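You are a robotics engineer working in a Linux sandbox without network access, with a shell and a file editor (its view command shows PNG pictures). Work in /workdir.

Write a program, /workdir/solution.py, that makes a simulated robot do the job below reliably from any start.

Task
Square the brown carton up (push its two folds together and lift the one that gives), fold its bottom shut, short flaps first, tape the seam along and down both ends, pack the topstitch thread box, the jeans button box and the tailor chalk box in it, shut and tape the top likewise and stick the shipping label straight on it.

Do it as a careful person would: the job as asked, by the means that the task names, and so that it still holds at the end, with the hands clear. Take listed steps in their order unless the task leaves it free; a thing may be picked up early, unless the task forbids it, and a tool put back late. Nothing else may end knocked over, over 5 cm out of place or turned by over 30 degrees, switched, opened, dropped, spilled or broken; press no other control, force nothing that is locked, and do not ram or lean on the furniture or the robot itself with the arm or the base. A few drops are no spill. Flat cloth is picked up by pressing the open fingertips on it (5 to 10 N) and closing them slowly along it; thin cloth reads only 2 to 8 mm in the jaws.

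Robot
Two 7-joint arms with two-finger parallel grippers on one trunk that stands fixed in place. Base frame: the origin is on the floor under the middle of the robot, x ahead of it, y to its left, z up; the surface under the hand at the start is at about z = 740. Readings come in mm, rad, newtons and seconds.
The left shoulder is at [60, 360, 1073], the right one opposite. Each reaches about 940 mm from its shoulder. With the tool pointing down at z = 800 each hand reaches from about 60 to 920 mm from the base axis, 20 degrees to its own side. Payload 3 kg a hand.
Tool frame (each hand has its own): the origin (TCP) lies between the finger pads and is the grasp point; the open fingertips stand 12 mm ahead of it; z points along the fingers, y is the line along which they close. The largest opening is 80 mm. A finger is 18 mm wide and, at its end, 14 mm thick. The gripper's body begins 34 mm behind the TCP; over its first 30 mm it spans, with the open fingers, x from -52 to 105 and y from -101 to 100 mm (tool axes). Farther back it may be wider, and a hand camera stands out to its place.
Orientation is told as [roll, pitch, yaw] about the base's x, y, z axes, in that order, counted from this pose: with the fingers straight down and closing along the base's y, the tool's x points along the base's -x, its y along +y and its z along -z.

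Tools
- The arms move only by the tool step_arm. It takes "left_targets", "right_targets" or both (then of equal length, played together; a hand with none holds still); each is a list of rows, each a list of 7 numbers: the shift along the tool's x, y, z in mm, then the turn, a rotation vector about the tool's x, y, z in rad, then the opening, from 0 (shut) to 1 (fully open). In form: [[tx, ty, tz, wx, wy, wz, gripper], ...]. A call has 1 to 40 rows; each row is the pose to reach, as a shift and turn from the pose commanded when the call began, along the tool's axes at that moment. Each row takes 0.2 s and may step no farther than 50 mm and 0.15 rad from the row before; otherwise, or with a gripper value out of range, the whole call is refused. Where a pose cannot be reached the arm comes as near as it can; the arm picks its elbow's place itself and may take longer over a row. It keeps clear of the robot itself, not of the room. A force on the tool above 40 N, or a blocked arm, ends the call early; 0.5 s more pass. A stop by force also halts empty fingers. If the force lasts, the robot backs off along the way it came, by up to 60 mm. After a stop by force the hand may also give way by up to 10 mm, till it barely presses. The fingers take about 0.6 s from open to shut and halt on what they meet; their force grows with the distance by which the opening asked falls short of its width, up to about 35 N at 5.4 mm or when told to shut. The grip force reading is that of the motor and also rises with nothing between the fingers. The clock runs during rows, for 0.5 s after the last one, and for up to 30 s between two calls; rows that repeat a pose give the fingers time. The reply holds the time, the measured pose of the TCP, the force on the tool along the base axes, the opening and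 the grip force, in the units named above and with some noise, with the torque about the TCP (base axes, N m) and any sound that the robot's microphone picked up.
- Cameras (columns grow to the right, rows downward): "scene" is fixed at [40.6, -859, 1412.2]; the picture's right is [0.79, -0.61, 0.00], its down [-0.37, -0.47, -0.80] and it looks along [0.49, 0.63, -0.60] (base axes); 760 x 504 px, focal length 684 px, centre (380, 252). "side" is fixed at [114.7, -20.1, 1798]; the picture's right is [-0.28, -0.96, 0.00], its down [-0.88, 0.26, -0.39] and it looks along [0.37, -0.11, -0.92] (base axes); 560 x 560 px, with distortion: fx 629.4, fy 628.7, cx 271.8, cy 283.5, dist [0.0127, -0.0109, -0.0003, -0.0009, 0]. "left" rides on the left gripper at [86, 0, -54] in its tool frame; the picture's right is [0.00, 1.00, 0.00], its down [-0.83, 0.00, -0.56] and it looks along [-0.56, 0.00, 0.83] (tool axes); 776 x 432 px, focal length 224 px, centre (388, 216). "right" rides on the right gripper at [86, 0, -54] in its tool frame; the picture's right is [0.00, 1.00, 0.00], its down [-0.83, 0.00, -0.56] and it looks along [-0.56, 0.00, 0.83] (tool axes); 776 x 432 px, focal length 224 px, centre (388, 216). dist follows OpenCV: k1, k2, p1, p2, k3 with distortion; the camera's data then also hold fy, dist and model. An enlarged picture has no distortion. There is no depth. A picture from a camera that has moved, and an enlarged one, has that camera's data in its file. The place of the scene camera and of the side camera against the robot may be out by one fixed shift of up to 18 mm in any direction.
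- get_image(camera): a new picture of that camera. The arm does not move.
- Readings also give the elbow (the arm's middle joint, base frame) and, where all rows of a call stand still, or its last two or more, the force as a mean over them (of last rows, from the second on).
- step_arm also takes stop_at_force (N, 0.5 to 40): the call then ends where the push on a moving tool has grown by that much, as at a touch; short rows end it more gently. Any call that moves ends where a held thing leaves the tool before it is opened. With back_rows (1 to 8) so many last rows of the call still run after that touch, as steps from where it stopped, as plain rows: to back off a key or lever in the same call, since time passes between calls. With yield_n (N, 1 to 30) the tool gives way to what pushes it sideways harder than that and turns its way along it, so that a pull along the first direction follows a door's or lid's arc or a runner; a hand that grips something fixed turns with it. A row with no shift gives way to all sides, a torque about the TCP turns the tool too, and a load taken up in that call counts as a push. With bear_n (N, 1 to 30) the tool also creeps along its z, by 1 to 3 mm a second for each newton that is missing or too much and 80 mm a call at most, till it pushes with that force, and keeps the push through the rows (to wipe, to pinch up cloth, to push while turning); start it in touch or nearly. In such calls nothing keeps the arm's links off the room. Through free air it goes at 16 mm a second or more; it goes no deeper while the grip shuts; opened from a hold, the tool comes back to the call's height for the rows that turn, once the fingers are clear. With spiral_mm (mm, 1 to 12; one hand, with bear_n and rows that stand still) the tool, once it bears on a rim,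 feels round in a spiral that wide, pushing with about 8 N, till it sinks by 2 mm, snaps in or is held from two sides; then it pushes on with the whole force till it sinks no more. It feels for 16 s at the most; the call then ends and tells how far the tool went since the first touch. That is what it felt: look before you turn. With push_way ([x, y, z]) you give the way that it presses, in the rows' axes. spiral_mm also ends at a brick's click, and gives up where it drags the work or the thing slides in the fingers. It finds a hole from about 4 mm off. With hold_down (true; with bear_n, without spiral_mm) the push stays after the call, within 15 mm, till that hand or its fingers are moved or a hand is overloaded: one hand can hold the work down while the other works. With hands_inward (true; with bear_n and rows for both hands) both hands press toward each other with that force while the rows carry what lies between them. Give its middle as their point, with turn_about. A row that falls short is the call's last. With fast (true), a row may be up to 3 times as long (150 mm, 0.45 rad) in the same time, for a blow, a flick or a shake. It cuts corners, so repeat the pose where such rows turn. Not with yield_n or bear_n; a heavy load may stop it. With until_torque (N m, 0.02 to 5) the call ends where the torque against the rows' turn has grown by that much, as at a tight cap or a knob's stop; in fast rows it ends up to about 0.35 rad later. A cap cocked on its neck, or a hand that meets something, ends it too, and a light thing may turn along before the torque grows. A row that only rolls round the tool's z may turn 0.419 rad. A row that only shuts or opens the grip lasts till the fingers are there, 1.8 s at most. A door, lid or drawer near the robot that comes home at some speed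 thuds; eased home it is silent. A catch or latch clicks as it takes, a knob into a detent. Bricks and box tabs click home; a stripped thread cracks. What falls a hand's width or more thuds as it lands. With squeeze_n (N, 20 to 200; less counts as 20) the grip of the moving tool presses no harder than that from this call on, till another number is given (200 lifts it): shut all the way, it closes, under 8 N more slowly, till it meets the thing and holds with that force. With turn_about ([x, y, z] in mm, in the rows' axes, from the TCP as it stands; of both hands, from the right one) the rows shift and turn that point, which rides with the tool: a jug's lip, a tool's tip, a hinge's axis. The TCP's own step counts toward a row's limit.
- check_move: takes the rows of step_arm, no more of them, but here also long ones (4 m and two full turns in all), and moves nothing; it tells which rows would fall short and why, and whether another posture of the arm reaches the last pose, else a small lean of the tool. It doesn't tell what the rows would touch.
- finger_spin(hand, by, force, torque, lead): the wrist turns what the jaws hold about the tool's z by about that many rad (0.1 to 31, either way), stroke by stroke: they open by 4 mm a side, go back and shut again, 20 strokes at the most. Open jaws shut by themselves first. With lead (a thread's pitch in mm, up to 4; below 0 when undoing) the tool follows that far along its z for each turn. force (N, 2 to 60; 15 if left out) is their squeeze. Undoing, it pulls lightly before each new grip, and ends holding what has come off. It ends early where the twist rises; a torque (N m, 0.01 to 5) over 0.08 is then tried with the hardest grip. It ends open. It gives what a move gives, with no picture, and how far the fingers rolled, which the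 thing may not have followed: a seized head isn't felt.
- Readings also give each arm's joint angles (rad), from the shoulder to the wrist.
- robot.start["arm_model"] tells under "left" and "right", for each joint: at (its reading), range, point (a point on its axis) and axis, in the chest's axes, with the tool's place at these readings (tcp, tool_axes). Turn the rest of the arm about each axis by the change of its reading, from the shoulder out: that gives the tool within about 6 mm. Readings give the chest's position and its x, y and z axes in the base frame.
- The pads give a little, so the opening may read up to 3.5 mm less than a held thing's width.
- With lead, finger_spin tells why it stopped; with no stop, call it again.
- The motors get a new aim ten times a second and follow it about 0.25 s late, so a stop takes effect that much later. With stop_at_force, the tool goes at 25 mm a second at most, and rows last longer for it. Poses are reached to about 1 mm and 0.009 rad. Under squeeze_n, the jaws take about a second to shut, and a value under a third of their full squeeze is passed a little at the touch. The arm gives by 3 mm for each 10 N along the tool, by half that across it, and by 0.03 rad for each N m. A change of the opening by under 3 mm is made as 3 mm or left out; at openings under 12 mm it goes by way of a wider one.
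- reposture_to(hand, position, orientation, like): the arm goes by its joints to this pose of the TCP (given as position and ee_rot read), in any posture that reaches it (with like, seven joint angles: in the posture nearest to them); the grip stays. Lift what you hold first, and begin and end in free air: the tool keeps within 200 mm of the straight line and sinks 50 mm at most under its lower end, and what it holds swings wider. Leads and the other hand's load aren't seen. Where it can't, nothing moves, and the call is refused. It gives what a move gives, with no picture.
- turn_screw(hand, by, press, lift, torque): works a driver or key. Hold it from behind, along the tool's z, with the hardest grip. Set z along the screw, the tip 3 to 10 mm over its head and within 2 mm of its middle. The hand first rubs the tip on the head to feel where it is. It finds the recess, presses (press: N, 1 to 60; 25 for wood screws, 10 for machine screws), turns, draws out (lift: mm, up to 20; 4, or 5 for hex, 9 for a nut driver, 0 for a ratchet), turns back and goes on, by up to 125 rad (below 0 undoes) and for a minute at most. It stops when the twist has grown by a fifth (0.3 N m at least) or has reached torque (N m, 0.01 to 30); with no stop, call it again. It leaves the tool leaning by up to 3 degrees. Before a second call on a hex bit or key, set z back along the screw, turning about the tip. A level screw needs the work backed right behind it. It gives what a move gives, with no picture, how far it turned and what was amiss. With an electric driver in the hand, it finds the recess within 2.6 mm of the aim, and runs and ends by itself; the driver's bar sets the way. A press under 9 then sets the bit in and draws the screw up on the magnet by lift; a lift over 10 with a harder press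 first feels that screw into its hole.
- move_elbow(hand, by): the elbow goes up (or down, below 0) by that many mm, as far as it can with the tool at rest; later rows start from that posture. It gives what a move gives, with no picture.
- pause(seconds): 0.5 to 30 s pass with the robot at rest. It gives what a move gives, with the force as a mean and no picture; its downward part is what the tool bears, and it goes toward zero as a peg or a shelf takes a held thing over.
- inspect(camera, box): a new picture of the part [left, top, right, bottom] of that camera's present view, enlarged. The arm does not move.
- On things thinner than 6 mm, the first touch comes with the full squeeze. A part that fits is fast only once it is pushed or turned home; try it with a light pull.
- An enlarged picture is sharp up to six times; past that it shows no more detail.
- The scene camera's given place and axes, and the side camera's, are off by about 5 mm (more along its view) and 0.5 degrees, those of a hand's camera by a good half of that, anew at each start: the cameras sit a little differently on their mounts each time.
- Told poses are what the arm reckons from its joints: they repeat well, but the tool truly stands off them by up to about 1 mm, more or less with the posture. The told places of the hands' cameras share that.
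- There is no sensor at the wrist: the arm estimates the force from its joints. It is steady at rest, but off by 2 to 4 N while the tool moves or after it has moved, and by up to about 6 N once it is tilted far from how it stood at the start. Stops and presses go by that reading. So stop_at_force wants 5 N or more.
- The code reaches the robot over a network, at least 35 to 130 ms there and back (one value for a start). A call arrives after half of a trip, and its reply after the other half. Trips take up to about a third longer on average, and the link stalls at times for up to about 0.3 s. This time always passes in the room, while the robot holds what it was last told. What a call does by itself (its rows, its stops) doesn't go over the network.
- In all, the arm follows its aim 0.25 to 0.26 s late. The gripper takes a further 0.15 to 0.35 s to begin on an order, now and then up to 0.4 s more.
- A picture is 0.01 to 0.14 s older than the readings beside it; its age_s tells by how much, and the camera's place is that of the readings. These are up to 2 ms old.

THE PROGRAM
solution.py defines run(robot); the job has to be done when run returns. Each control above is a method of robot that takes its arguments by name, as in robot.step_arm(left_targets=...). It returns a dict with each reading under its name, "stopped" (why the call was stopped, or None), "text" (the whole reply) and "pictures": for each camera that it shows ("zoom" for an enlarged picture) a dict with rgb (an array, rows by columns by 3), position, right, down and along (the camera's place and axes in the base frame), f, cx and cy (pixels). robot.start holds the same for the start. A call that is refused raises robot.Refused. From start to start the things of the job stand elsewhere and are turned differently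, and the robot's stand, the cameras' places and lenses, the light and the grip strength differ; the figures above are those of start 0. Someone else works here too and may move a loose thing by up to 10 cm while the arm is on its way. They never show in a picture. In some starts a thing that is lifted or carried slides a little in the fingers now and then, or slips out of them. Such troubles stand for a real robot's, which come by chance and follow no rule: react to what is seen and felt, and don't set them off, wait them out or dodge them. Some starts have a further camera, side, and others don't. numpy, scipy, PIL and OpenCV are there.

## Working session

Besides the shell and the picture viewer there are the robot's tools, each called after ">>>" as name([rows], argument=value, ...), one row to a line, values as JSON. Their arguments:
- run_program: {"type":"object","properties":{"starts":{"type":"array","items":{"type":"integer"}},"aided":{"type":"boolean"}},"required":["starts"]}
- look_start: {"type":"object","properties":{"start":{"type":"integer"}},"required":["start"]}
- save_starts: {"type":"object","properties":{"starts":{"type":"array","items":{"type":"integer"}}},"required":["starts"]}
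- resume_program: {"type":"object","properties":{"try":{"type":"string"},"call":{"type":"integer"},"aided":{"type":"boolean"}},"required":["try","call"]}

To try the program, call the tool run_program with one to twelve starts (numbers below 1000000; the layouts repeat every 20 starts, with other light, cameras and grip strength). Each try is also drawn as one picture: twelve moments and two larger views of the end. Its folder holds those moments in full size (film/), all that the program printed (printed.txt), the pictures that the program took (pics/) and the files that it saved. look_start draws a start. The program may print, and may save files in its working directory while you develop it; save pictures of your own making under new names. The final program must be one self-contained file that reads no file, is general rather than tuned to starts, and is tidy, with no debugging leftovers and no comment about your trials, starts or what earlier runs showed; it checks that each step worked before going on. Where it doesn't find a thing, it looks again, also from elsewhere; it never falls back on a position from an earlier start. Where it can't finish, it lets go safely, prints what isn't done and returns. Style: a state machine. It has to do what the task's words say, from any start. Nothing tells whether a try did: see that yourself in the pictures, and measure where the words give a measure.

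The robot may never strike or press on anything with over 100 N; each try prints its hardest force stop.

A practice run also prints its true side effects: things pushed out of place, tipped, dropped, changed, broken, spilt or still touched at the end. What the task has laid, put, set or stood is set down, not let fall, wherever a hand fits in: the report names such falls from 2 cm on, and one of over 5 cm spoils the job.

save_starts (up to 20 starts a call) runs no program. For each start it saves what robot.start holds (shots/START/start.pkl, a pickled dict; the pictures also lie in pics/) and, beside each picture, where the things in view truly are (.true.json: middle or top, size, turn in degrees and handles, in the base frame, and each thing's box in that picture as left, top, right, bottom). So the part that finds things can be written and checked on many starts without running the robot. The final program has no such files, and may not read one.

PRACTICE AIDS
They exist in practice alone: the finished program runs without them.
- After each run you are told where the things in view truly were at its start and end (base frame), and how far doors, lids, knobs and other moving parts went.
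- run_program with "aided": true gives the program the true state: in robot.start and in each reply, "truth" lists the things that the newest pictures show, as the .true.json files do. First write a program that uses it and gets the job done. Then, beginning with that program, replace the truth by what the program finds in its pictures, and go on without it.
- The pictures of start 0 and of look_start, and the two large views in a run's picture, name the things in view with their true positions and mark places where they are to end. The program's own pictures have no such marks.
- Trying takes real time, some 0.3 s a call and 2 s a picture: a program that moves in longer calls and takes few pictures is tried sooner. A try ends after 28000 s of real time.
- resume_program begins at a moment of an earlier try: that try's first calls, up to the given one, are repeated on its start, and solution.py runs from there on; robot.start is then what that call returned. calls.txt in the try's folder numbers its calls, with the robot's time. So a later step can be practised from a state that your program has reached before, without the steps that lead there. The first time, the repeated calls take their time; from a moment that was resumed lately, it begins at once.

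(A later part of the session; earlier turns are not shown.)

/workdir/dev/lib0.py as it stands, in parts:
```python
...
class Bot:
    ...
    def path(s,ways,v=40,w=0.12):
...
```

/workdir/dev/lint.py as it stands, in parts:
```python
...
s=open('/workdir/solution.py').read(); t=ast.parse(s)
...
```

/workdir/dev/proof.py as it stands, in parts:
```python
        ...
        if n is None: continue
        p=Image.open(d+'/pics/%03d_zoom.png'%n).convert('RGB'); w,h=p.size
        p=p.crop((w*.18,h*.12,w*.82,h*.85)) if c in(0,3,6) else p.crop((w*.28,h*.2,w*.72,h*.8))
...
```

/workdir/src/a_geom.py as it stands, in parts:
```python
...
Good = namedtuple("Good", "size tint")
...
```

View /workdir/v/a.png

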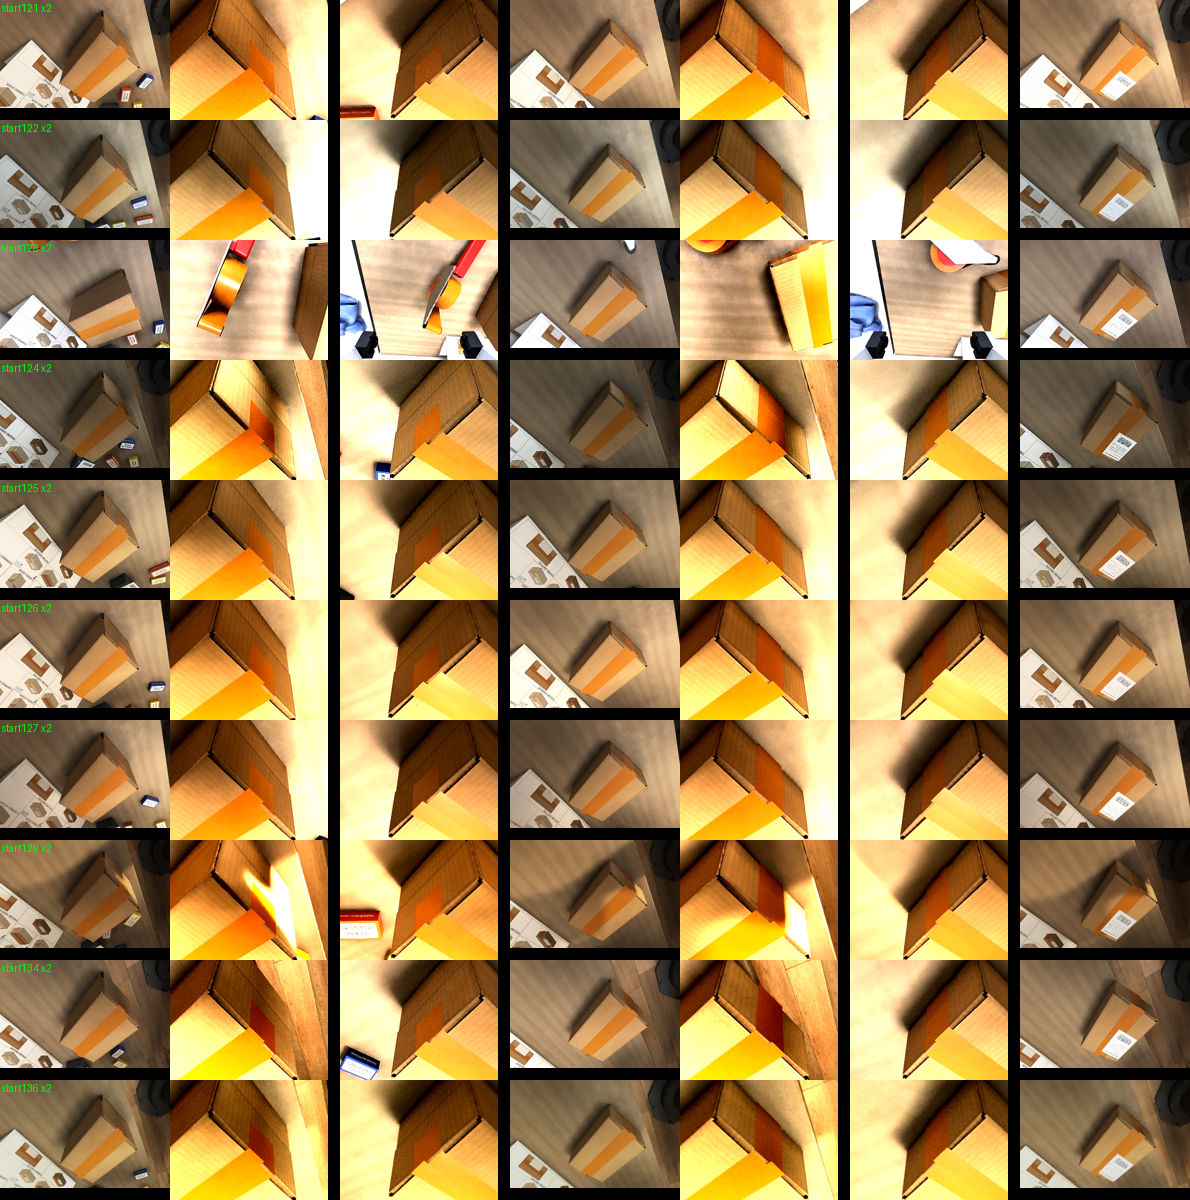

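View /workdir/v/b.png

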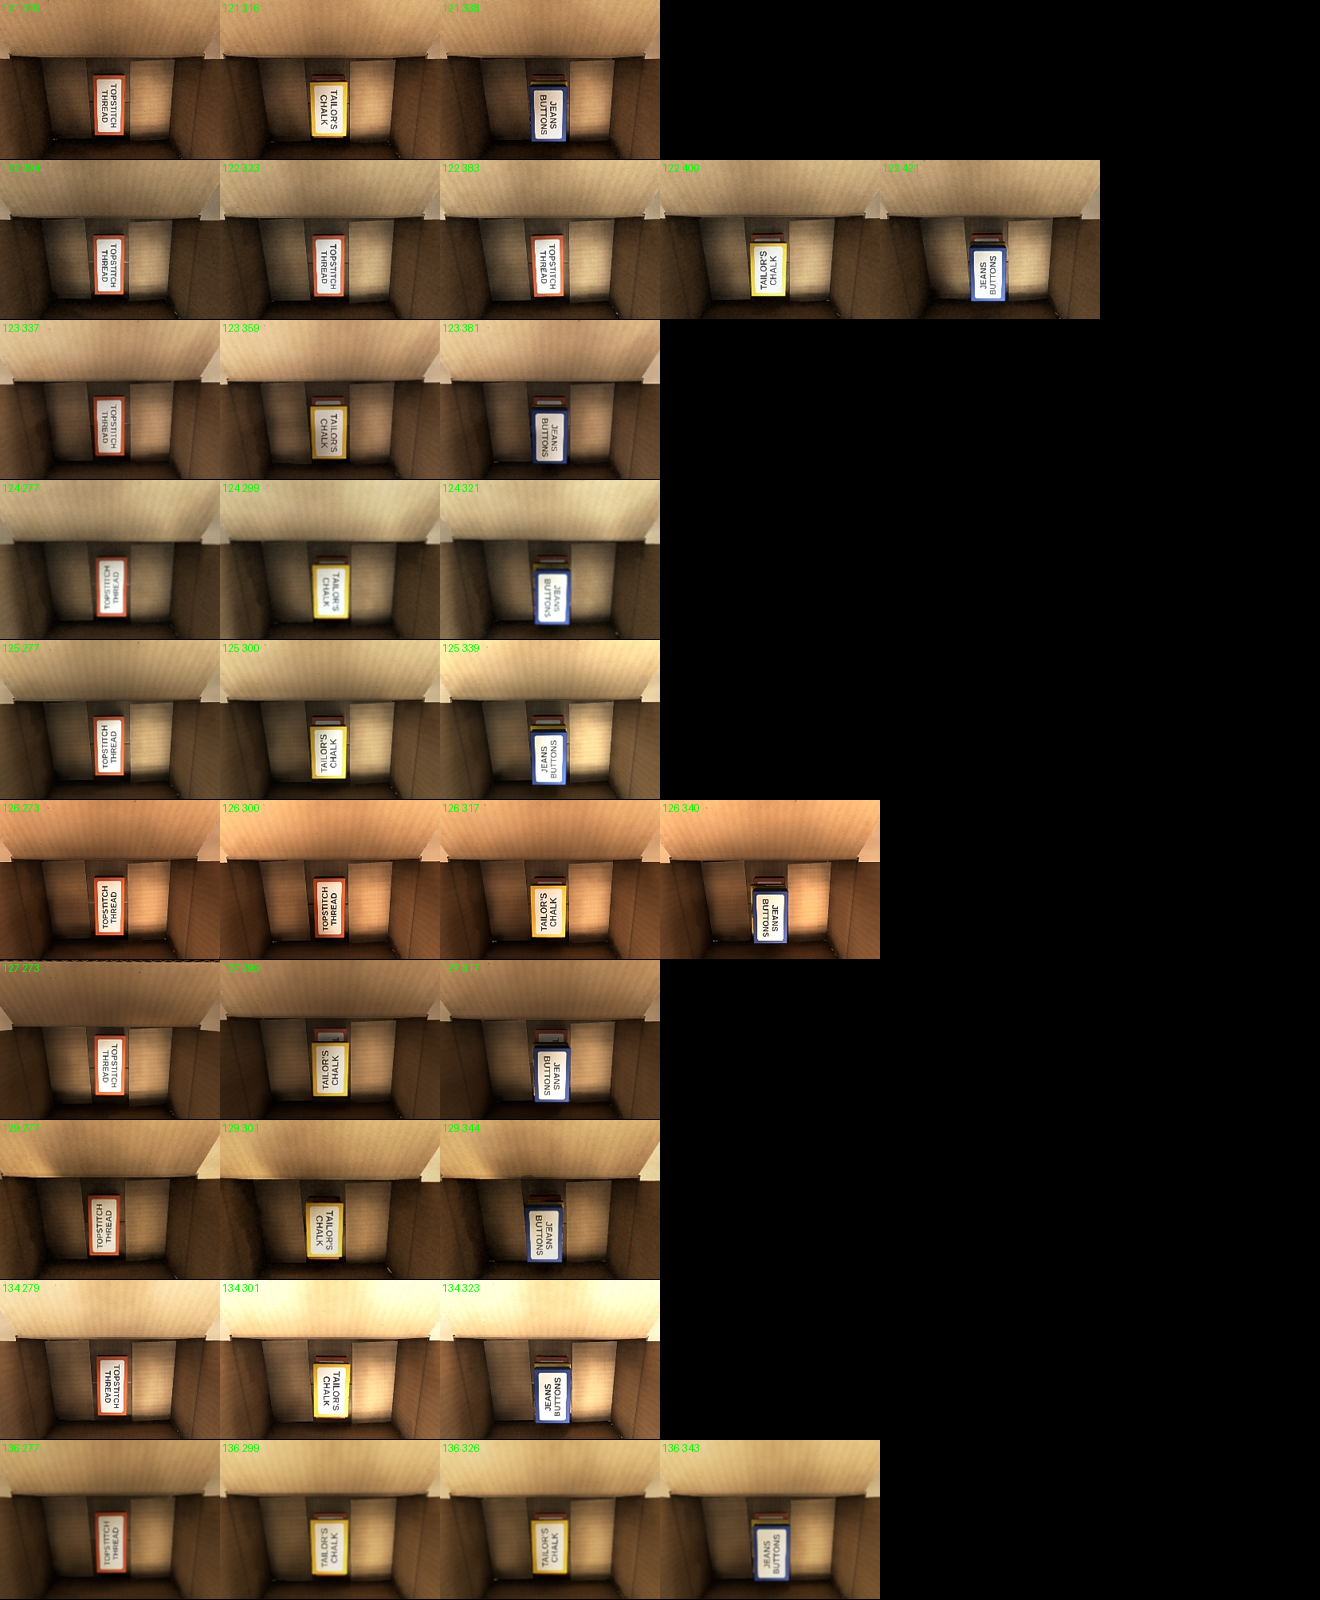

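```bash
cd /workdir; grep -n -B2 -A8 "^GOODS" solution.py; grep -n "GOODS" src/*.py | cut -c1-170
python3 - <<'E'
import glob,os,json,numpy as np
from PIL import Image,ImageDraw,ImageOps
d='/workdir/runs/102_start123/pics/'
def tails(d):
    out=[]
    for f in sorted(glob.glob(d+'*_zoom.json')):
        j=json.load(open(f)); out.append((f[:-4]+'png',np.array(j['position']),np.array(j['along'])))
    return out
ref=[t for t in tails('/workdir/runs/102_start124/pics/')]
A=[t for t in tails(d) if 1040<t[1][2]<1150 and t[1][1]<-60 and 380<t[1][0]<680 and abs(t[2][1])>0.2 and t[2][2]>-0.9]
print([(os.path.basename(t[0]),np.rint(t[1]).tolist()) for t in A])
N=sorted(int(os.path.basename(t[0])[:3]) for t in tails(d)); print(N)
E
```

```text
27-PALE = (0.12, 0.17)
28-Good = namedtuple("Good", "size tint")
29:GOODS = {"topstitch thread box": Good((100.0, 50.0, 34.0), (0.43, 0.26)),
30-         "tailor chalk box": Good((80.0, 52.0, 24.0), (-0.02, 0.42)),
31-         "jeans button box": Good((75.0, 48.0, 30.0), (-0.08, -0.22))}
32-
33-
34-class Setback(Exception):
35-    """A step did not work."""
36-
37-
src/a_geom.py:29:GOODS = {"topstitch thread box": Good((100.0, 50.0, 34.0), (0.43, 0.26)),
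src/b_vision.py:317:    length, width, height = GOODS[name].size
src/b_vision.py:466:    (length, width, height), tint = GOODS[name]
src/d_paths.py:198:    _, width, height = GOODS[name].size
src/d_paths.py:223:    if name in GOODS:
src/d_paths.py:224:        return [Block(place, *GOODS[name].size)]
src/e_job.py:7:           **{name: lambda view, xs, ys, name=name: find_good(view, name, xs, ys) for name in GOODS}}
src/e_job.py:13:STEPS = ("square the carton up", SEALING[BOTTOM_UP], *(f"pack the {name}" for name in GOODS), SEALING[UPRIGHT],
src/e_job.py:95:            elif load.name in GOODS:
src/e_job.py:188:            period = 180 if name in GOODS else 360
src/e_job.py:328:            near = blocks if need == "slewing" else self.blocks("gun", "carton", "label", "flat", *GOODS)
src/e_job.py:437:        gaps = np.array([min(clearance(place.world(room), self.blocks("flat", *GOODS)), 14) for place in places])
src/e_job.py:440:        for name in GOODS:
src/e_job.py:794:        waiting = [name for name in GOODS if name not in self.packed]
src/e_job.py:815:        self.floor = max(self.floor, found.extras + GOODS[name].size[2])
src/e_job.py:871:        self.take("left", name, place, GOODS[name].size[1] - 5, GOODS[name].size[1] + 3, squeeze=20)
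src/e_job.py:875:        self.arms.by("left", max(0, TABLE_Z + 202 + GOODS[name].size[2] - self.arms.aim["left"].p[2]) * Z, speed=125)
src/e_job.py:888:        self.release("left", GOODS[name].size[1] + 16)
src/e_job.py:896:        (length, width, height), least_y = GOODS[name].size, min(self.things[name].y, -60)
src/z_dev.py:27:                if l.name.split()[-1] in n and (l.name not in GOODS or l.name == n): del LAST[n]
src/z_dev.py:56:    return dict(gun=P("red tape gun"), label=P("shipping label", 90), flat=P("brown carton"), **{n: P(n) for n in GOODS})
src/z_dev.py:88:        p = Job.close_look(self, name, *a); e = diff(p.place, true_things(TR)[name], 180 if name in GOODS else 360) or [0]
src/z_dev.py:112:            print("   err", np.abs([diff(self.things[n], p, 180 if n in GOODS else 360) or [0] * 3 for n, p in true_things(TR).items()]).max(0))
[]
[10, 13, 18, 22, 25, 44, 45, 59, 60, 86, 87, 104, 105, 116, 117, 136, 137, 148, 149, 151, 155, 202, 203, 206, 209, 212, 226, 229, 247, 248, 261, 262, 265, 268, 271, 272, 289, 290, 301, 302, 319, 320, 323, 341, 342, 346, 364, 365, 368, 386, 387, 396, 397, 414, 415, 425, 426, 428, 431, 475, 476, 479, 482, 485, 502, 505, 523, 524, 527, 530, 535, 536, 547, 548, 551, 574, 575, 591, 592, 595, 610]
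```

```bash
cd /workdir; python3 - <<'E'
from PIL import Image,ImageDraw,ImageOps
d='/workdir/runs/102_start123/pics/'; N=[262,265,268,524,527,530]; W,H=380,215
im=Image.new('RGB',(W*3,H*2))
for i,n in enumerate(N):
    p=ImageOps.autocontrast(Image.open(d+'%03d_zoom.png'%n).convert('RGB'),cutoff=(1,10),preserve_tone=True); p.thumbnail((W,H)); im.paste(p,(i%3*W,i//3*H))
    ImageDraw.Draw(im).text((i%3*W+3,i//3*H+3),str(n),fill=(0,255,0))
im.save('/workdir/v/a.png')
p='src/a_geom.py'; s=open(p).read()
old='''         "tailor chalk box": Good((80.0, 52.0, 24.0), (-0.02, 0.42)),
         "jeans button box": Good((75.0, 48.0, 30.0), (-0.08, -0.22))}'''
new='''         "jeans button box": Good((75.0, 48.0, 30.0), (-0.08, -0.22)),
         "tailor chalk box": Good((80.0, 52.0, 24.0), (-0.02, 0.42))}'''
assert s.count(old)==1; open(p,'w').write(s.replace(old,new))
E
dev/build; timeout 250 python3 dev/mock.py 7,0,0 2>&1 | tail -3; dev/build final; python3 dev/lint.py; diff final_101.py solution.py; cp solution.py final_103.py; grep -n -E "^(LENGTH|WIDTH|FLAP|SHORT_HINGE|UPRIGHT|BOTTOM_UP)" solution.py
```

```text
7 0.0 0 ok [] ['END t=0 calls=466 fails=[]']
30,31c30,31
<          "tailor chalk box": Good((80.0, 52.0, 24.0), (-0.02, 0.42)),
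<          "jeans button box": Good((75.0, 48.0, 30.0), (-0.08, -0.22))}
---
>          "jeans button box": Good((75.0, 48.0, 30.0), (-0.08, -0.22)),
>          "tailor chalk box": Good((80.0, 52.0, 24.0), (-0.02, 0.42))}
18:LENGTH, WIDTH, FLAP = 223.0, 154.0, 76.0    # the carton, between the middles of its walls
23:BOTTOM_UP, UPRIGHT = Stance(126.0, 179.0), Stance(51.0, 104.0)
```

View /workdir/v/a.png

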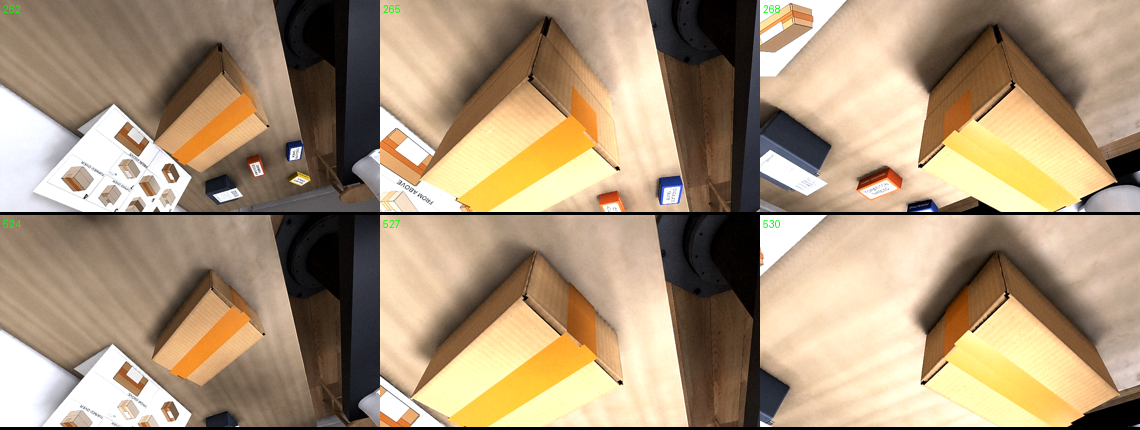

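>>> run_program(starts=[140,148,150,151,152,153,155,157,158,159])

```text
start 140: the program ran to its end; ended at 1003 s after 457 calls; force stops 0; side effects: none; picture: runs/103_start140/film.png
truly, at the start (base frame, mm): brown carton middle [402.0, -168.0, 742.0], turned -87.0 degrees; topstitch thread box middle [355.0, 170.0, 757.0], turned 100.0 degrees; brown carton inside top [358.0, -170.0, 818.0], turned -87.0 degrees; jeans button box middle [499.0, 115.0, 755.0], turned -80.0 degrees; tailor chalk box middle [446.0, 3.0, 752.0], turned 171.0 degrees; shipping label middle [582.0, -14.0, 815.0], turned -92.0 degrees; brown carton back top flap middle [498.0, -313.0, 751.0], turned to 0.0 degrees (shut 90.0, open 0.0); brown carton front top flap middle [491.0, -163.0, 742.0], turned to 0.0 degrees (shut 90.0, open 0.0); brown carton back wall middle [409.0, -317.0, 751.0], turned to 178.0 degrees (shut 90.0, open 0.0); brown carton left top flap middle [485.0, -128.0, 748.0], turned to 0.0 degrees (shut 90.0, open 0.0); brown carton left wall middle [401.0, -133.0, 748.0], turned to 2.0 degrees (shut 90.0, open 0.0); brown carton right top flap middle [496.0, -348.0, 744.0], turned to -0.0 degrees (shut 90.0, open 0.0); brown carton right wall middle [411.0, -353.0, 744.0], turned to 2.0 degrees (shut 90.0, open 0.0); label feeder middle [608.0, -15.0, 777.0], turned -92.0 degrees; brown carton back bottom flap middle [321.0, -322.0, 751.0], turned to 0.0 degrees (shut 90.0, open 0.0); brown carton front bottom flap middle [314.0, -172.0, 742.0], turned to 0.0 degrees (shut 90.0, open 0.0)
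truly, at the end (base frame, mm): brown carton middle [518.0, -359.0, 792.0], turned -156.0 degrees; topstitch thread box middle [481.0, -287.0, 760.0], turned -67.0 degrees; jeans button box middle [478.0, -289.0, 792.0], turned 114.0 degrees; tailor chalk box middle [478.0, -288.0, 819.0], turned 114.0 degrees; shipping label middle [500.0, -245.0, 845.0], turned -67.0 degrees; red tape gun middle [524.0, -562.0, 769.0], turned 0.0 degrees; brown carton front top flap middle [503.0, -324.0, 843.0], turned to 90.4 degrees (shut 90.0, open 0.0); brown carton right top flap middle [416.0, -318.0, 835.0], turned to 96.6 degrees (shut 90.0, open 0.0); brown carton right wall middle [382.0, -334.0, 792.0], turned to 87.6 degrees (shut 90.0, open 0.0); brown carton back top flap middle [466.0, -255.0, 843.0], turned to 90.5 degrees (shut 90.0, open 0.0); brown carton left top flap middle [553.0, -261.0, 836.0], turned to 95.5 degrees (shut 90.0, open 0.0); brown carton front bottom flap middle [503.0, -324.0, 742.0], turned to 90.0 degrees (shut 90.0, open 0.0); brown carton left wall middle [587.0, -245.0, 792.0], turned to 87.6 degrees (shut 90.0, open 0.0); brown carton back wall middle [451.0, -220.0, 792.0], turned to 92.4 degrees (shut 90.0, open 0.0)
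truly, parts that move: brown carton back top flap turns from 90 (shut) to 0 (open) degrees: 0 at the start, -74.8 to 90.5 on the way, 90.5 at the end; brown carton front top flap turns from 90 (shut) to 0 (open) degrees: 0 at the start, -74.5 to 90.5 on the way, 90.4 at the end; brown carton back wall turns from 90 (shut) to 0 (open) degrees: 178 at the start, 45 to 178 on the way, 92.4 at the end; brown carton left top flap turns from 90 (shut) to 0 (open) degrees: 0 at the start, 0 to 162.7 on the way, 95.5 at the end; brown carton left wall turns from 90 (shut) to 0 (open) degrees: 2 at the start, 2 to 135 on the way, 87.6 at the end; brown carton right top flap turns from 90 (shut) to 0 (open) degrees: -0 at the start, -0.1 to 163.8 on the way, 96.6 at the end; brown carton right wall turns from 90 (shut) to 0 (open) degrees: 2 at the start, 2 to 135 on the way, 87.6 at the end; brown carton back bottom flap turns from 90 (shut) to 0 (open) degrees: 0 at the start, -2 to 90.5 on the way, 90 at the end
The job is done.

start 148: the program ran to its end; ended at 1255 s after 590 calls; force stops 0; side effects: none; picture: runs/103_start148/film.png
truly, at the start (base frame, mm): brown carton middle [483.0, -200.0, 742.0], turned -95.0 degrees; topstitch thread box middle [549.0, 104.0, 757.0], turned -21.0 degrees; brown carton inside top [438.0, -196.0, 818.0], turned -95.0 degrees; jeans button box middle [470.0, -25.0, 755.0], turned 157.0 degrees; tailor chalk box middle [404.0, 185.0, 752.0], turned 96.0 degrees; shipping label middle [665.0, 32.0, 815.0], turned -92.0 degrees; brown carton back wall middle [470.0, -349.0, 751.0], turned to 178.0 degrees (shut 90.0, open 0.0); brown carton back top flap middle [559.0, -356.0, 751.0], turned to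 0.0 degrees (shut 90.0, open 0.0); brown carton front top flap middle [571.0, -207.0, 742.0], turned to 0.0 degrees (shut 90.0, open 0.0); brown carton left wall middle [486.0, -165.0, 748.0], turned to 2.0 degrees (shut 90.0, open 0.0); brown carton left top flap middle [570.0, -172.0, 748.0], turned to 0.0 degrees (shut 90.0, open 0.0); brown carton right wall middle [467.0, -384.0, 744.0], turned to 2.0 degrees (shut 90.0, open 0.0); brown carton back bottom flap middle [382.0, -342.0, 751.0], turned to 0.0 degrees (shut 90.0, open 0.0); brown carton front bottom flap middle [394.0, -192.0, 742.0], turned to 0.0 degrees (shut 90.0, open 0.0); brown carton left bottom flap middle [401.0, -158.0, 748.0], turned to 0.0 degrees (shut 90.0, open 0.0); brown carton right bottom flap middle [383.0, -377.0, 744.0], turned to -0.0 degrees (shut 90.0, open 0.0)
truly, at the end (base frame, mm): brown carton middle [509.0, -358.0, 792.0], turned -160.0 degrees; topstitch thread box middle [480.0, -286.0, 761.0], turned -71.0 degrees; brown carton inside top [483.0, -286.0, 748.0], turned -160.0 degrees; jeans button box middle [477.0, -282.0, 793.0], turned -70.0 degrees; tailor chalk box middle [477.0, -284.0, 820.0], turned -70.0 degrees; shipping label middle [504.0, -243.0, 845.0], turned -71.0 degrees; red tape gun middle [522.0, -540.0, 769.0], turned 16.0 degrees; brown carton front top flap middle [496.0, -322.0, 843.0], turned to 90.4 degrees (shut 90.0, open 0.0); brown carton right top flap middle [411.0, -310.0, 835.0], turned to 96.4 degrees (shut 90.0, open 0.0); brown carton right wall middle [375.0, -324.0, 792.0], turned to 87.8 degrees (shut 90.0, open 0.0); brown carton back top flap middle [465.0, -251.0, 843.0], turned to 90.5 degrees (shut 90.0, open 0.0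); brown carton left top flap middle [551.0, -263.0, 835.0], turned to 95.9 degrees (shut 90.0, open 0.0); brown carton front bottom flap middle [496.0, -322.0, 742.0], turned to 90.0 degrees (shut 90.0, open 0.0); brown carton left wall middle [586.0, -249.0, 792.0], turned to 87.8 degrees (shut 90.0, open 0.0); brown carton back wall middle [452.0, -215.0, 792.0], turned to 92.2 degrees (shut 90.0, open 0.0); brown carton left bottom flap middle [551.0, -263.0, 747.0], turned to 92.4 degrees (shut 90.0, open 0.0)
truly, parts that move: brown carton back wall turns from 90 (shut) to 0 (open) degrees: 178 at the start, 45 to 178 on the way, 92.2 at the end; brown carton back top flap turns from 90 (shut) to 0 (open) degrees: 0 at the start, -74.4 to 90.5 on the way, 90.5 at the end; brown carton front top flap turns from 90 (shut) to 0 (open) degrees: 0 at the start, -74 to 90.5 on the way, 90.4 at the end; brown carton left wall turns from 90 (shut) to 0 (open) degrees: 2 at the start, 2 to 135 on the way, 87.8 at the end; brown carton left top flap turns from 90 (shut) to 0 (open) degrees: 0 at the start, 0 to 163.5 on the way, 95.9 at the end; brown carton right wall turns from 90 (shut) to 0 (open) degrees: 2 at the start, 2 to 135 on the way, 87.8 at the end; brown carton back bottom flap turns from 90 (shut) to 0 (open) degrees: 0 at the start, -2.1 to 90.5 on the way, 90 at the end; brown carton front bottom flap turns from 90 (shut) to 0 (open) degrees: 0 at the start, 0 to 90.5 on the way, 90 at the end
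park_gun: what the hand held slipped out
tape: what the hand held slipped out
pack: what the hand held slipped out
tape: what the hand held slipped out
The job is done.

start 150: the program ran to its end; ended at 978 s after 456 calls; force stops 0; side effects: none; picture: runs/103_start150/film.png
truly, at the start (base frame, mm): brown carton middle [500.0, -113.0, 742.0], turned -85.0 degrees; topstitch thread box middle [535.0, 148.0, 757.0], turned 100.0 degrees; brown carton inside top [456.0, -117.0, 818.0], turned -85.0 degrees; jeans button box middle [437.0, 77.0, 755.0], turned 135.0 degrees; tailor chalk box middle [547.0, 289.0, 752.0], turned 53.0 degrees; shipping label middle [644.0, 224.0, 815.0], turned -88.0 degrees; brown carton back top flap middle [601.0, -255.0, 751.0], turned to 0.0 degrees (shut 90.0, open 0.0); brown carton back wall middle [513.0, -262.0, 751.0], turned to 178.0 degrees (shut 90.0, open 0.0); brown carton front top flap middle [589.0, -106.0, 742.0], turned to 0.0 degrees (shut 90.0, open 0.0); brown carton left top flap middle [582.0, -71.0, 748.0], turned to 0.0 degrees (shut 90.0, open 0.0); brown carton back bottom flap middle [424.0, -270.0, 751.0], turned to 0.0 degrees (shut 90.0, open 0.0); brown carton left wall middle [498.0, -78.0, 748.0], turned to 2.0 degrees (shut 90.0, open 0.0); brown carton front bottom flap middle [412.0, -120.0, 742.0], turned to 0.0 degrees (shut 90.0, open 0.0); carton leaflet middle [860.0, -107.0, 873.0], turned -80.0 degrees; label feeder middle [670.0, 225.0, 777.0], turned -88.0 degrees; brown carton left bottom flap middle [413.0, -85.0, 748.0], turned to 0.0 degrees (shut 90.0, open 0.0)
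truly, at the end (base frame, mm): brown carton middle [511.0, -356.0, 792.0], turned -158.0 degrees; topstitch thread box middle [486.0, -302.0, 760.0], turned -68.0 degrees; brown carton inside top [483.0, -285.0, 748.0], turned -158.0 degrees; jeans button box middle [482.0, -291.0, 792.0], turned -68.0 degrees; shipping label middle [501.0, -238.0, 845.0], turned -68.0 degrees; brown carton front top flap middle [497.0, -321.0, 843.0], turned to 90.4 degrees (shut 90.0, open 0.0); red tape gun middle [638.0, -509.0, 769.0], turned -16.0 degrees; brown carton left top flap middle [549.0, -260.0, 835.0], turned to 96.1 degrees (shut 90.0, open 0.0); brown carton back top flap middle [463.0, -251.0, 843.0], turned to 90.5 degrees (shut 90.0, open 0.0); brown carton left wall middle [584.0, -245.0, 792.0], turned to 87.5 degrees (shut 90.0, open 0.0); brown carton front bottom flap middle [497.0, -321.0, 742.0], turned to 90.0 degrees (shut 90.0, open 0.0); brown carton left bottom flap middle [549.0, -261.0, 746.0], turned to 91.1 degrees (shut 90.0, open 0.0); brown carton back wall middle [449.0, -216.0, 792.0], turned to 92.5 degrees (shut 90.0, open 0.0); label feeder middle [671.0, 225.0, 777.0], turned -88.0 degrees; brown carton back bottom flap middle [463.0, -251.0, 742.0], turned to 90.0 degrees (shut 90.0, open 0.0)
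truly, parts that move: brown carton back top flap turns from 90 (shut) to 0 (open) degrees: 0 at the start, -73.9 to 90.5 on the way, 90.5 at the end; brown carton back wall turns from 90 (shut) to 0 (open) degrees: 178 at the start, 45.1 to 178 on the way, 92.5 at the end; brown carton front top flap turns from 90 (shut) to 0 (open) degrees: 0 at the start, -73.4 to 90.5 on the way, 90.4 at the end; brown carton left top flap turns from 90 (shut) to 0 (open) degrees: 0 at the start, 0 to 164.2 on the way, 96.1 at the end; brown carton back bottom flap turns from 90 (shut) to 0 (open) degrees: 0 at the start, -2 to 90.5 on the way, 90 at the end; brown carton left wall turns from 90 (shut) to 0 (open) degrees: 2 at the start, 2 to 134.9 on the way, 87.5 at the end; brown carton front bottom flap turns from 90 (shut) to 0 (open) degrees: 0 at the start, 0 to 90.5 on the way, 90 at the end; brown carton left bottom flap turns from 90 (shut) to 0 (open) degrees: 0 at the start, 0 to 161.8 on the way, 91.1 at the end
The job is done.

start 151: the program ran to its end; ended at 1260 s after 570 calls; force stops 0; side effects: none; picture: runs/103_start151/film.png
truly, at the start (base frame, mm): brown carton middle [439.0, -85.0, 742.0], turned 7.0 degrees; topstitch thread box middle [520.0, 358.0, 757.0], turned 53.0 degrees; brown carton inside top [444.0, -129.0, 818.0], turned 7.0 degrees; jeans button box middle [312.0, 310.0, 755.0], turned -33.0 degrees; tailor chalk box middle [402.0, 216.0, 752.0], turned -90.0 degrees; shipping label middle [605.0, 178.0, 815.0], turned -103.0 degrees; brown carton back bottom flap middle [598.0, -155.0, 751.0], turned to 0.0 degrees (shut 90.0, open 0.0); label feeder middle [630.0, 172.0, 777.0], turned -103.0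 degrees; brown carton back wall middle [588.0, -67.0, 751.0], turned to 178.0 degrees (shut 90.0, open 0.0); carton leaflet middle [816.0, -162.0, 873.0], turned -92.0 degrees; brown carton back top flap middle [577.0, 21.0, 751.0], turned to 0.0 degrees (shut 90.0, open 0.0); brown carton right top flap middle [612.0, 22.0, 744.0], turned to -0.0 degrees (shut 90.0, open 0.0); brown carton front bottom flap middle [450.0, -173.0, 742.0], turned to 0.0 degrees (shut 90.0, open 0.0); brown carton left bottom flap middle [414.0, -174.0, 748.0], turned to 0.0 degrees (shut 90.0, open 0.0); brown carton left wall middle [404.0, -89.0, 748.0], turned to 2.0 degrees (shut 90.0, open 0.0); brown carton front top flap middle [428.0, 3.0, 742.0], turned to 0.0 degrees (shut 90.0, open 0.0)
truly, at the end (base frame, mm): brown carton middle [509.0, -351.0, 792.0], turned -160.0 degrees; topstitch thread box middle [485.0, -292.0, 760.0], turned -69.0 degrees; jeans button box middle [485.0, -285.0, 792.0], turned 111.0 degrees; tailor chalk box middle [485.0, -290.0, 819.0], turned 111.0 degrees; shipping label middle [507.0, -233.0, 845.0], turned -70.0 degrees; brown carton front top flap middle [496.0, -315.0, 843.0], turned to 90.4 degrees (shut 90.0, open 0.0); brown carton right top flap middle [411.0, -304.0, 835.0], turned to 95.6 degrees (shut 90.0, open 0.0); red tape gun middle [531.0, -470.0, 769.0], turned 8.0 degrees; brown carton back top flap middle [465.0, -244.0, 843.0], turned to 90.5 degrees (shut 90.0, open 0.0); brown carton left top flap middle [550.0, -255.0, 835.0], turned to 96.9 degrees (shut 90.0, open 0.0); brown carton right wall middle [375.0, -318.0, 792.0], turned to 87.9 degrees (shut 90.0, open 0.0); brown carton front bottom flap middle [496.0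, -315.0, 742.0], turned to 90.0 degrees (shut 90.0, open 0.0); brown carton left wall middle [585.0, -241.0, 792.0], turned to 87.9 degrees (shut 90.0, open 0.0); brown carton back wall middle [451.0, -209.0, 792.0], turned to 92.1 degrees (shut 90.0, open 0.0); brown carton left bottom flap middle [550.0, -255.0, 746.0], turned to 90.4 degrees (shut 90.0, open 0.0); brown carton back bottom flap middle [465.0, -244.0, 742.0], turned to 90.0 degrees (shut 90.0, open 0.0)
truly, parts that move: brown carton back bottom flap turns from 90 (shut) to 0 (open) degrees: 0 at the start, -2.1 to 90.5 on the way, 90 at the end; brown carton back wall turns from 90 (shut) to 0 (open) degrees: 178 at the start, 45 to 178 on the way, 92.1 at the end; brown carton back top flap turns from 90 (shut) to 0 (open) degrees: 0 at the start, -74.4 to 90.5 on the way, 90.5 at the end; brown carton right top flap turns from 90 (shut) to 0 (open) degrees: -0 at the start, -0.1 to 162.2 on the way, 95.6 at the end; brown carton front bottom flap turns from 90 (shut) to 0 (open) degrees: 0 at the start, 0 to 90.5 on the way, 90 at the end; brown carton left bottom flap turns from 90 (shut) to 0 (open) degrees: 0 at the start, 0 to 160.3 on the way, 90.4 at the end; brown carton left wall turns from 90 (shut) to 0 (open) degrees: 2 at the start, 2 to 135 on the way, 87.9 at the end; brown carton front top flap turns from 90 (shut) to 0 (open) degrees: 0 at the start, -74.8 to 90.5 on the way, 90.4 at the end
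tape: what the hand held slipped out
tape: what the hand held slipped out
The job is done.

start 152: the program ran to its end; ended at 1017 s after 464 calls; force stops 0; side effects: none; picture: runs/103_start152/film.png
truly, at the start (base frame, mm): brown carton middle [450.0, -178.0, 742.0], turned -75.0 degrees; topstitch thread box middle [414.0, 174.0, 757.0], turned 166.0 degrees; brown carton inside top [407.0, -189.0, 818.0], turned -75.0 degrees; jeans button box middle [483.0, 67.0, 755.0], turned 170.0 degrees; tailor chalk box middle [375.0, 71.0, 752.0], turned -152.0 degrees; shipping label middle [603.0, 90.0, 815.0], turned -94.0 degrees; label feeder middle [629.0, 89.0, 777.0], turned -94.0 degrees; brown carton back wall middle [488.0, -323.0, 751.0], turned to 178.0 degrees (shut 90.0, open 0.0); brown carton back top flap middle [574.0, -300.0, 751.0], turned to 0.0 degrees (shut 90.0, open 0.0); red tape gun middle [521.0, -518.0, 769.0], turned 14.0 degrees; brown carton back bottom flap middle [403.0, -345.0, 751.0], turned to 0.0 degrees (shut 90.0, open 0.0); brown carton front top flap middle [536.0, -155.0, 742.0], turned to 0.0 degrees (shut 90.0, open 0.0); brown carton front bottom flap middle [364.0, -201.0, 742.0], turned to 0.0 degrees (shut 90.0, open 0.0); brown carton left wall middle [441.0, -144.0, 748.0], turned to 2.0 degrees (shut 90.0, open 0.0); brown carton left top flap middle [523.0, -122.0, 748.0], turned to 0.0 degrees (shut 90.0, open 0.0); brown carton left bottom flap middle [359.0, -166.0, 748.0], turned to 0.0 degrees (shut 90.0, open 0.0)
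truly, at the end (base frame, mm): brown carton middle [512.0, -356.0, 792.0], turned -157.0 degrees; topstitch thread box middle [483.0, -287.0, 760.0], turned 113.0 degrees; brown carton inside top [481.0, -286.0, 748.0], turned -157.0 degrees; jeans button box middle [482.0, -286.0, 792.0], turned 114.0 degrees; tailor chalk box middle [483.0, -284.0, 819.0], turned 114.0 degrees; shipping label middle [495.0, -241.0, 845.0], turned -67.0 degrees; brown carton front top flap middle [497.0, -321.0, 843.0], turned to 90.4 degrees (shut 90.0, open 0.0); red tape gun middle [521.0, -518.0, 769.0], turned 15.0 degrees; brown carton right top flap middle [410.0, -315.0, 835.0], turned to 96.6 degrees (shut 90.0, open 0.0); brown carton right wall middle [376.0, -331.0, 792.0], turned to 87.9 degrees (shut 90.0, open 0.0); brown carton back top flap middle [461.0, -252.0, 843.0], turned to 90.5 degrees (shut 90.0, open 0.0); brown carton left top flap middle [547.0, -259.0, 835.0], turned to 96.0 degrees (shut 90.0, open 0.0); brown carton front bottom flap middle [497.0, -321.0, 742.0], turned to 90.0 degrees (shut 90.0, open 0.0); brown carton left wall middle [581.0, -242.0, 792.0], turned to 87.9 degrees (shut 90.0, open 0.0); brown carton back wall middle [446.0, -217.0, 792.0], turned to 92.1 degrees (shut 90.0, open 0.0); brown carton left bottom flap middle [547.0, -259.0, 746.0], turned to 91.2 degrees (shut 90.0, open 0.0)
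truly, parts that move: brown carton back wall turns from 90 (shut) to 0 (open) degrees: 178 at the start, 45 to 178 on the way, 92.1 at the end; brown carton back top flap turns from 90 (shut) to 0 (open) degrees: 0 at the start, -75.1 to 90.5 on the way, 90.5 at the end; brown carton back bottom flap turns from 90 (shut) to 0 (open) degrees: 0 at the start, -2 to 90.5 on the way, 90 at the end; brown carton front top flap turns from 90 (shut) to 0 (open) degrees: 0 at the start, -74.2 to 90.5 on the way, 90.4 at the end; brown carton front bottom flap turns from 90 (shut) to 0 (open) degrees: 0 at the start, 0 to 90.5 on the way, 90 at the end; brown carton left wall turns from 90 (shut) to 0 (open) degrees: 2 at the start, 2 to 135 on the way, 87.9 at the end; brown carton left top flap turns from 90 (shut) to 0 (open) degrees: 0 at the start, 0 to 163.6 on the way, 96 at the end; brown carton left bottom flap turns from 90 (shut) to 0 (open) degrees: 0 at the start, 0 to 161.4 on the way, 91.2 at the end
pack: what the hand held slipped out
The job is done.

start 153: the program ran to its end; ended at 945 s after 440 calls; force stops 0; side effects: none; picture: runs/103_start153/film.png
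truly, at the start (base frame, mm): brown carton middle [456.0, -199.0, 742.0], turned -86.0 degrees; topstitch thread box middle [449.0, 210.0, 757.0], turned 68.0 degrees; brown carton inside top [411.0, -202.0, 818.0], turned -86.0 degrees; jeans button box middle [384.0, -18.0, 755.0], turned -118.0 degrees; tailor chalk box middle [501.0, 2.0, 752.0], turned -92.0 degrees; shipping label middle [619.0, 83.0, 815.0], turned -72.0 degrees; label feeder middle [644.0, 91.0, 777.0], turned -72.0 degrees; brown carton back top flap middle [554.0, -343.0, 751.0], turned to 0.0 degrees (shut 90.0, open 0.0); brown carton right top flap middle [553.0, -378.0, 744.0], turned to -0.0 degrees (shut 90.0, open 0.0); brown carton back wall middle [466.0, -348.0, 751.0], turned to 178.0 degrees (shut 90.0, open 0.0); brown carton right wall middle [468.0, -384.0, 744.0], turned to 2.0 degrees (shut 90.0, open 0.0); brown carton front top flap middle [545.0, -193.0, 742.0], turned to 0.0 degrees (shut 90.0, open 0.0); brown carton left top flap middle [538.0, -158.0, 748.0], turned to 0.0 degrees (shut 90.0, open 0.0); red tape gun middle [573.0, -549.0, 769.0], turned 17.0 degrees; brown carton back bottom flap middle [377.0, -354.0, 751.0], turned to 0.0 degrees (shut 90.0, open 0.0); brown carton left wall middle [454.0, -164.0, 748.0], turned to 2.0 degrees (shut 90.0, open 0.0)
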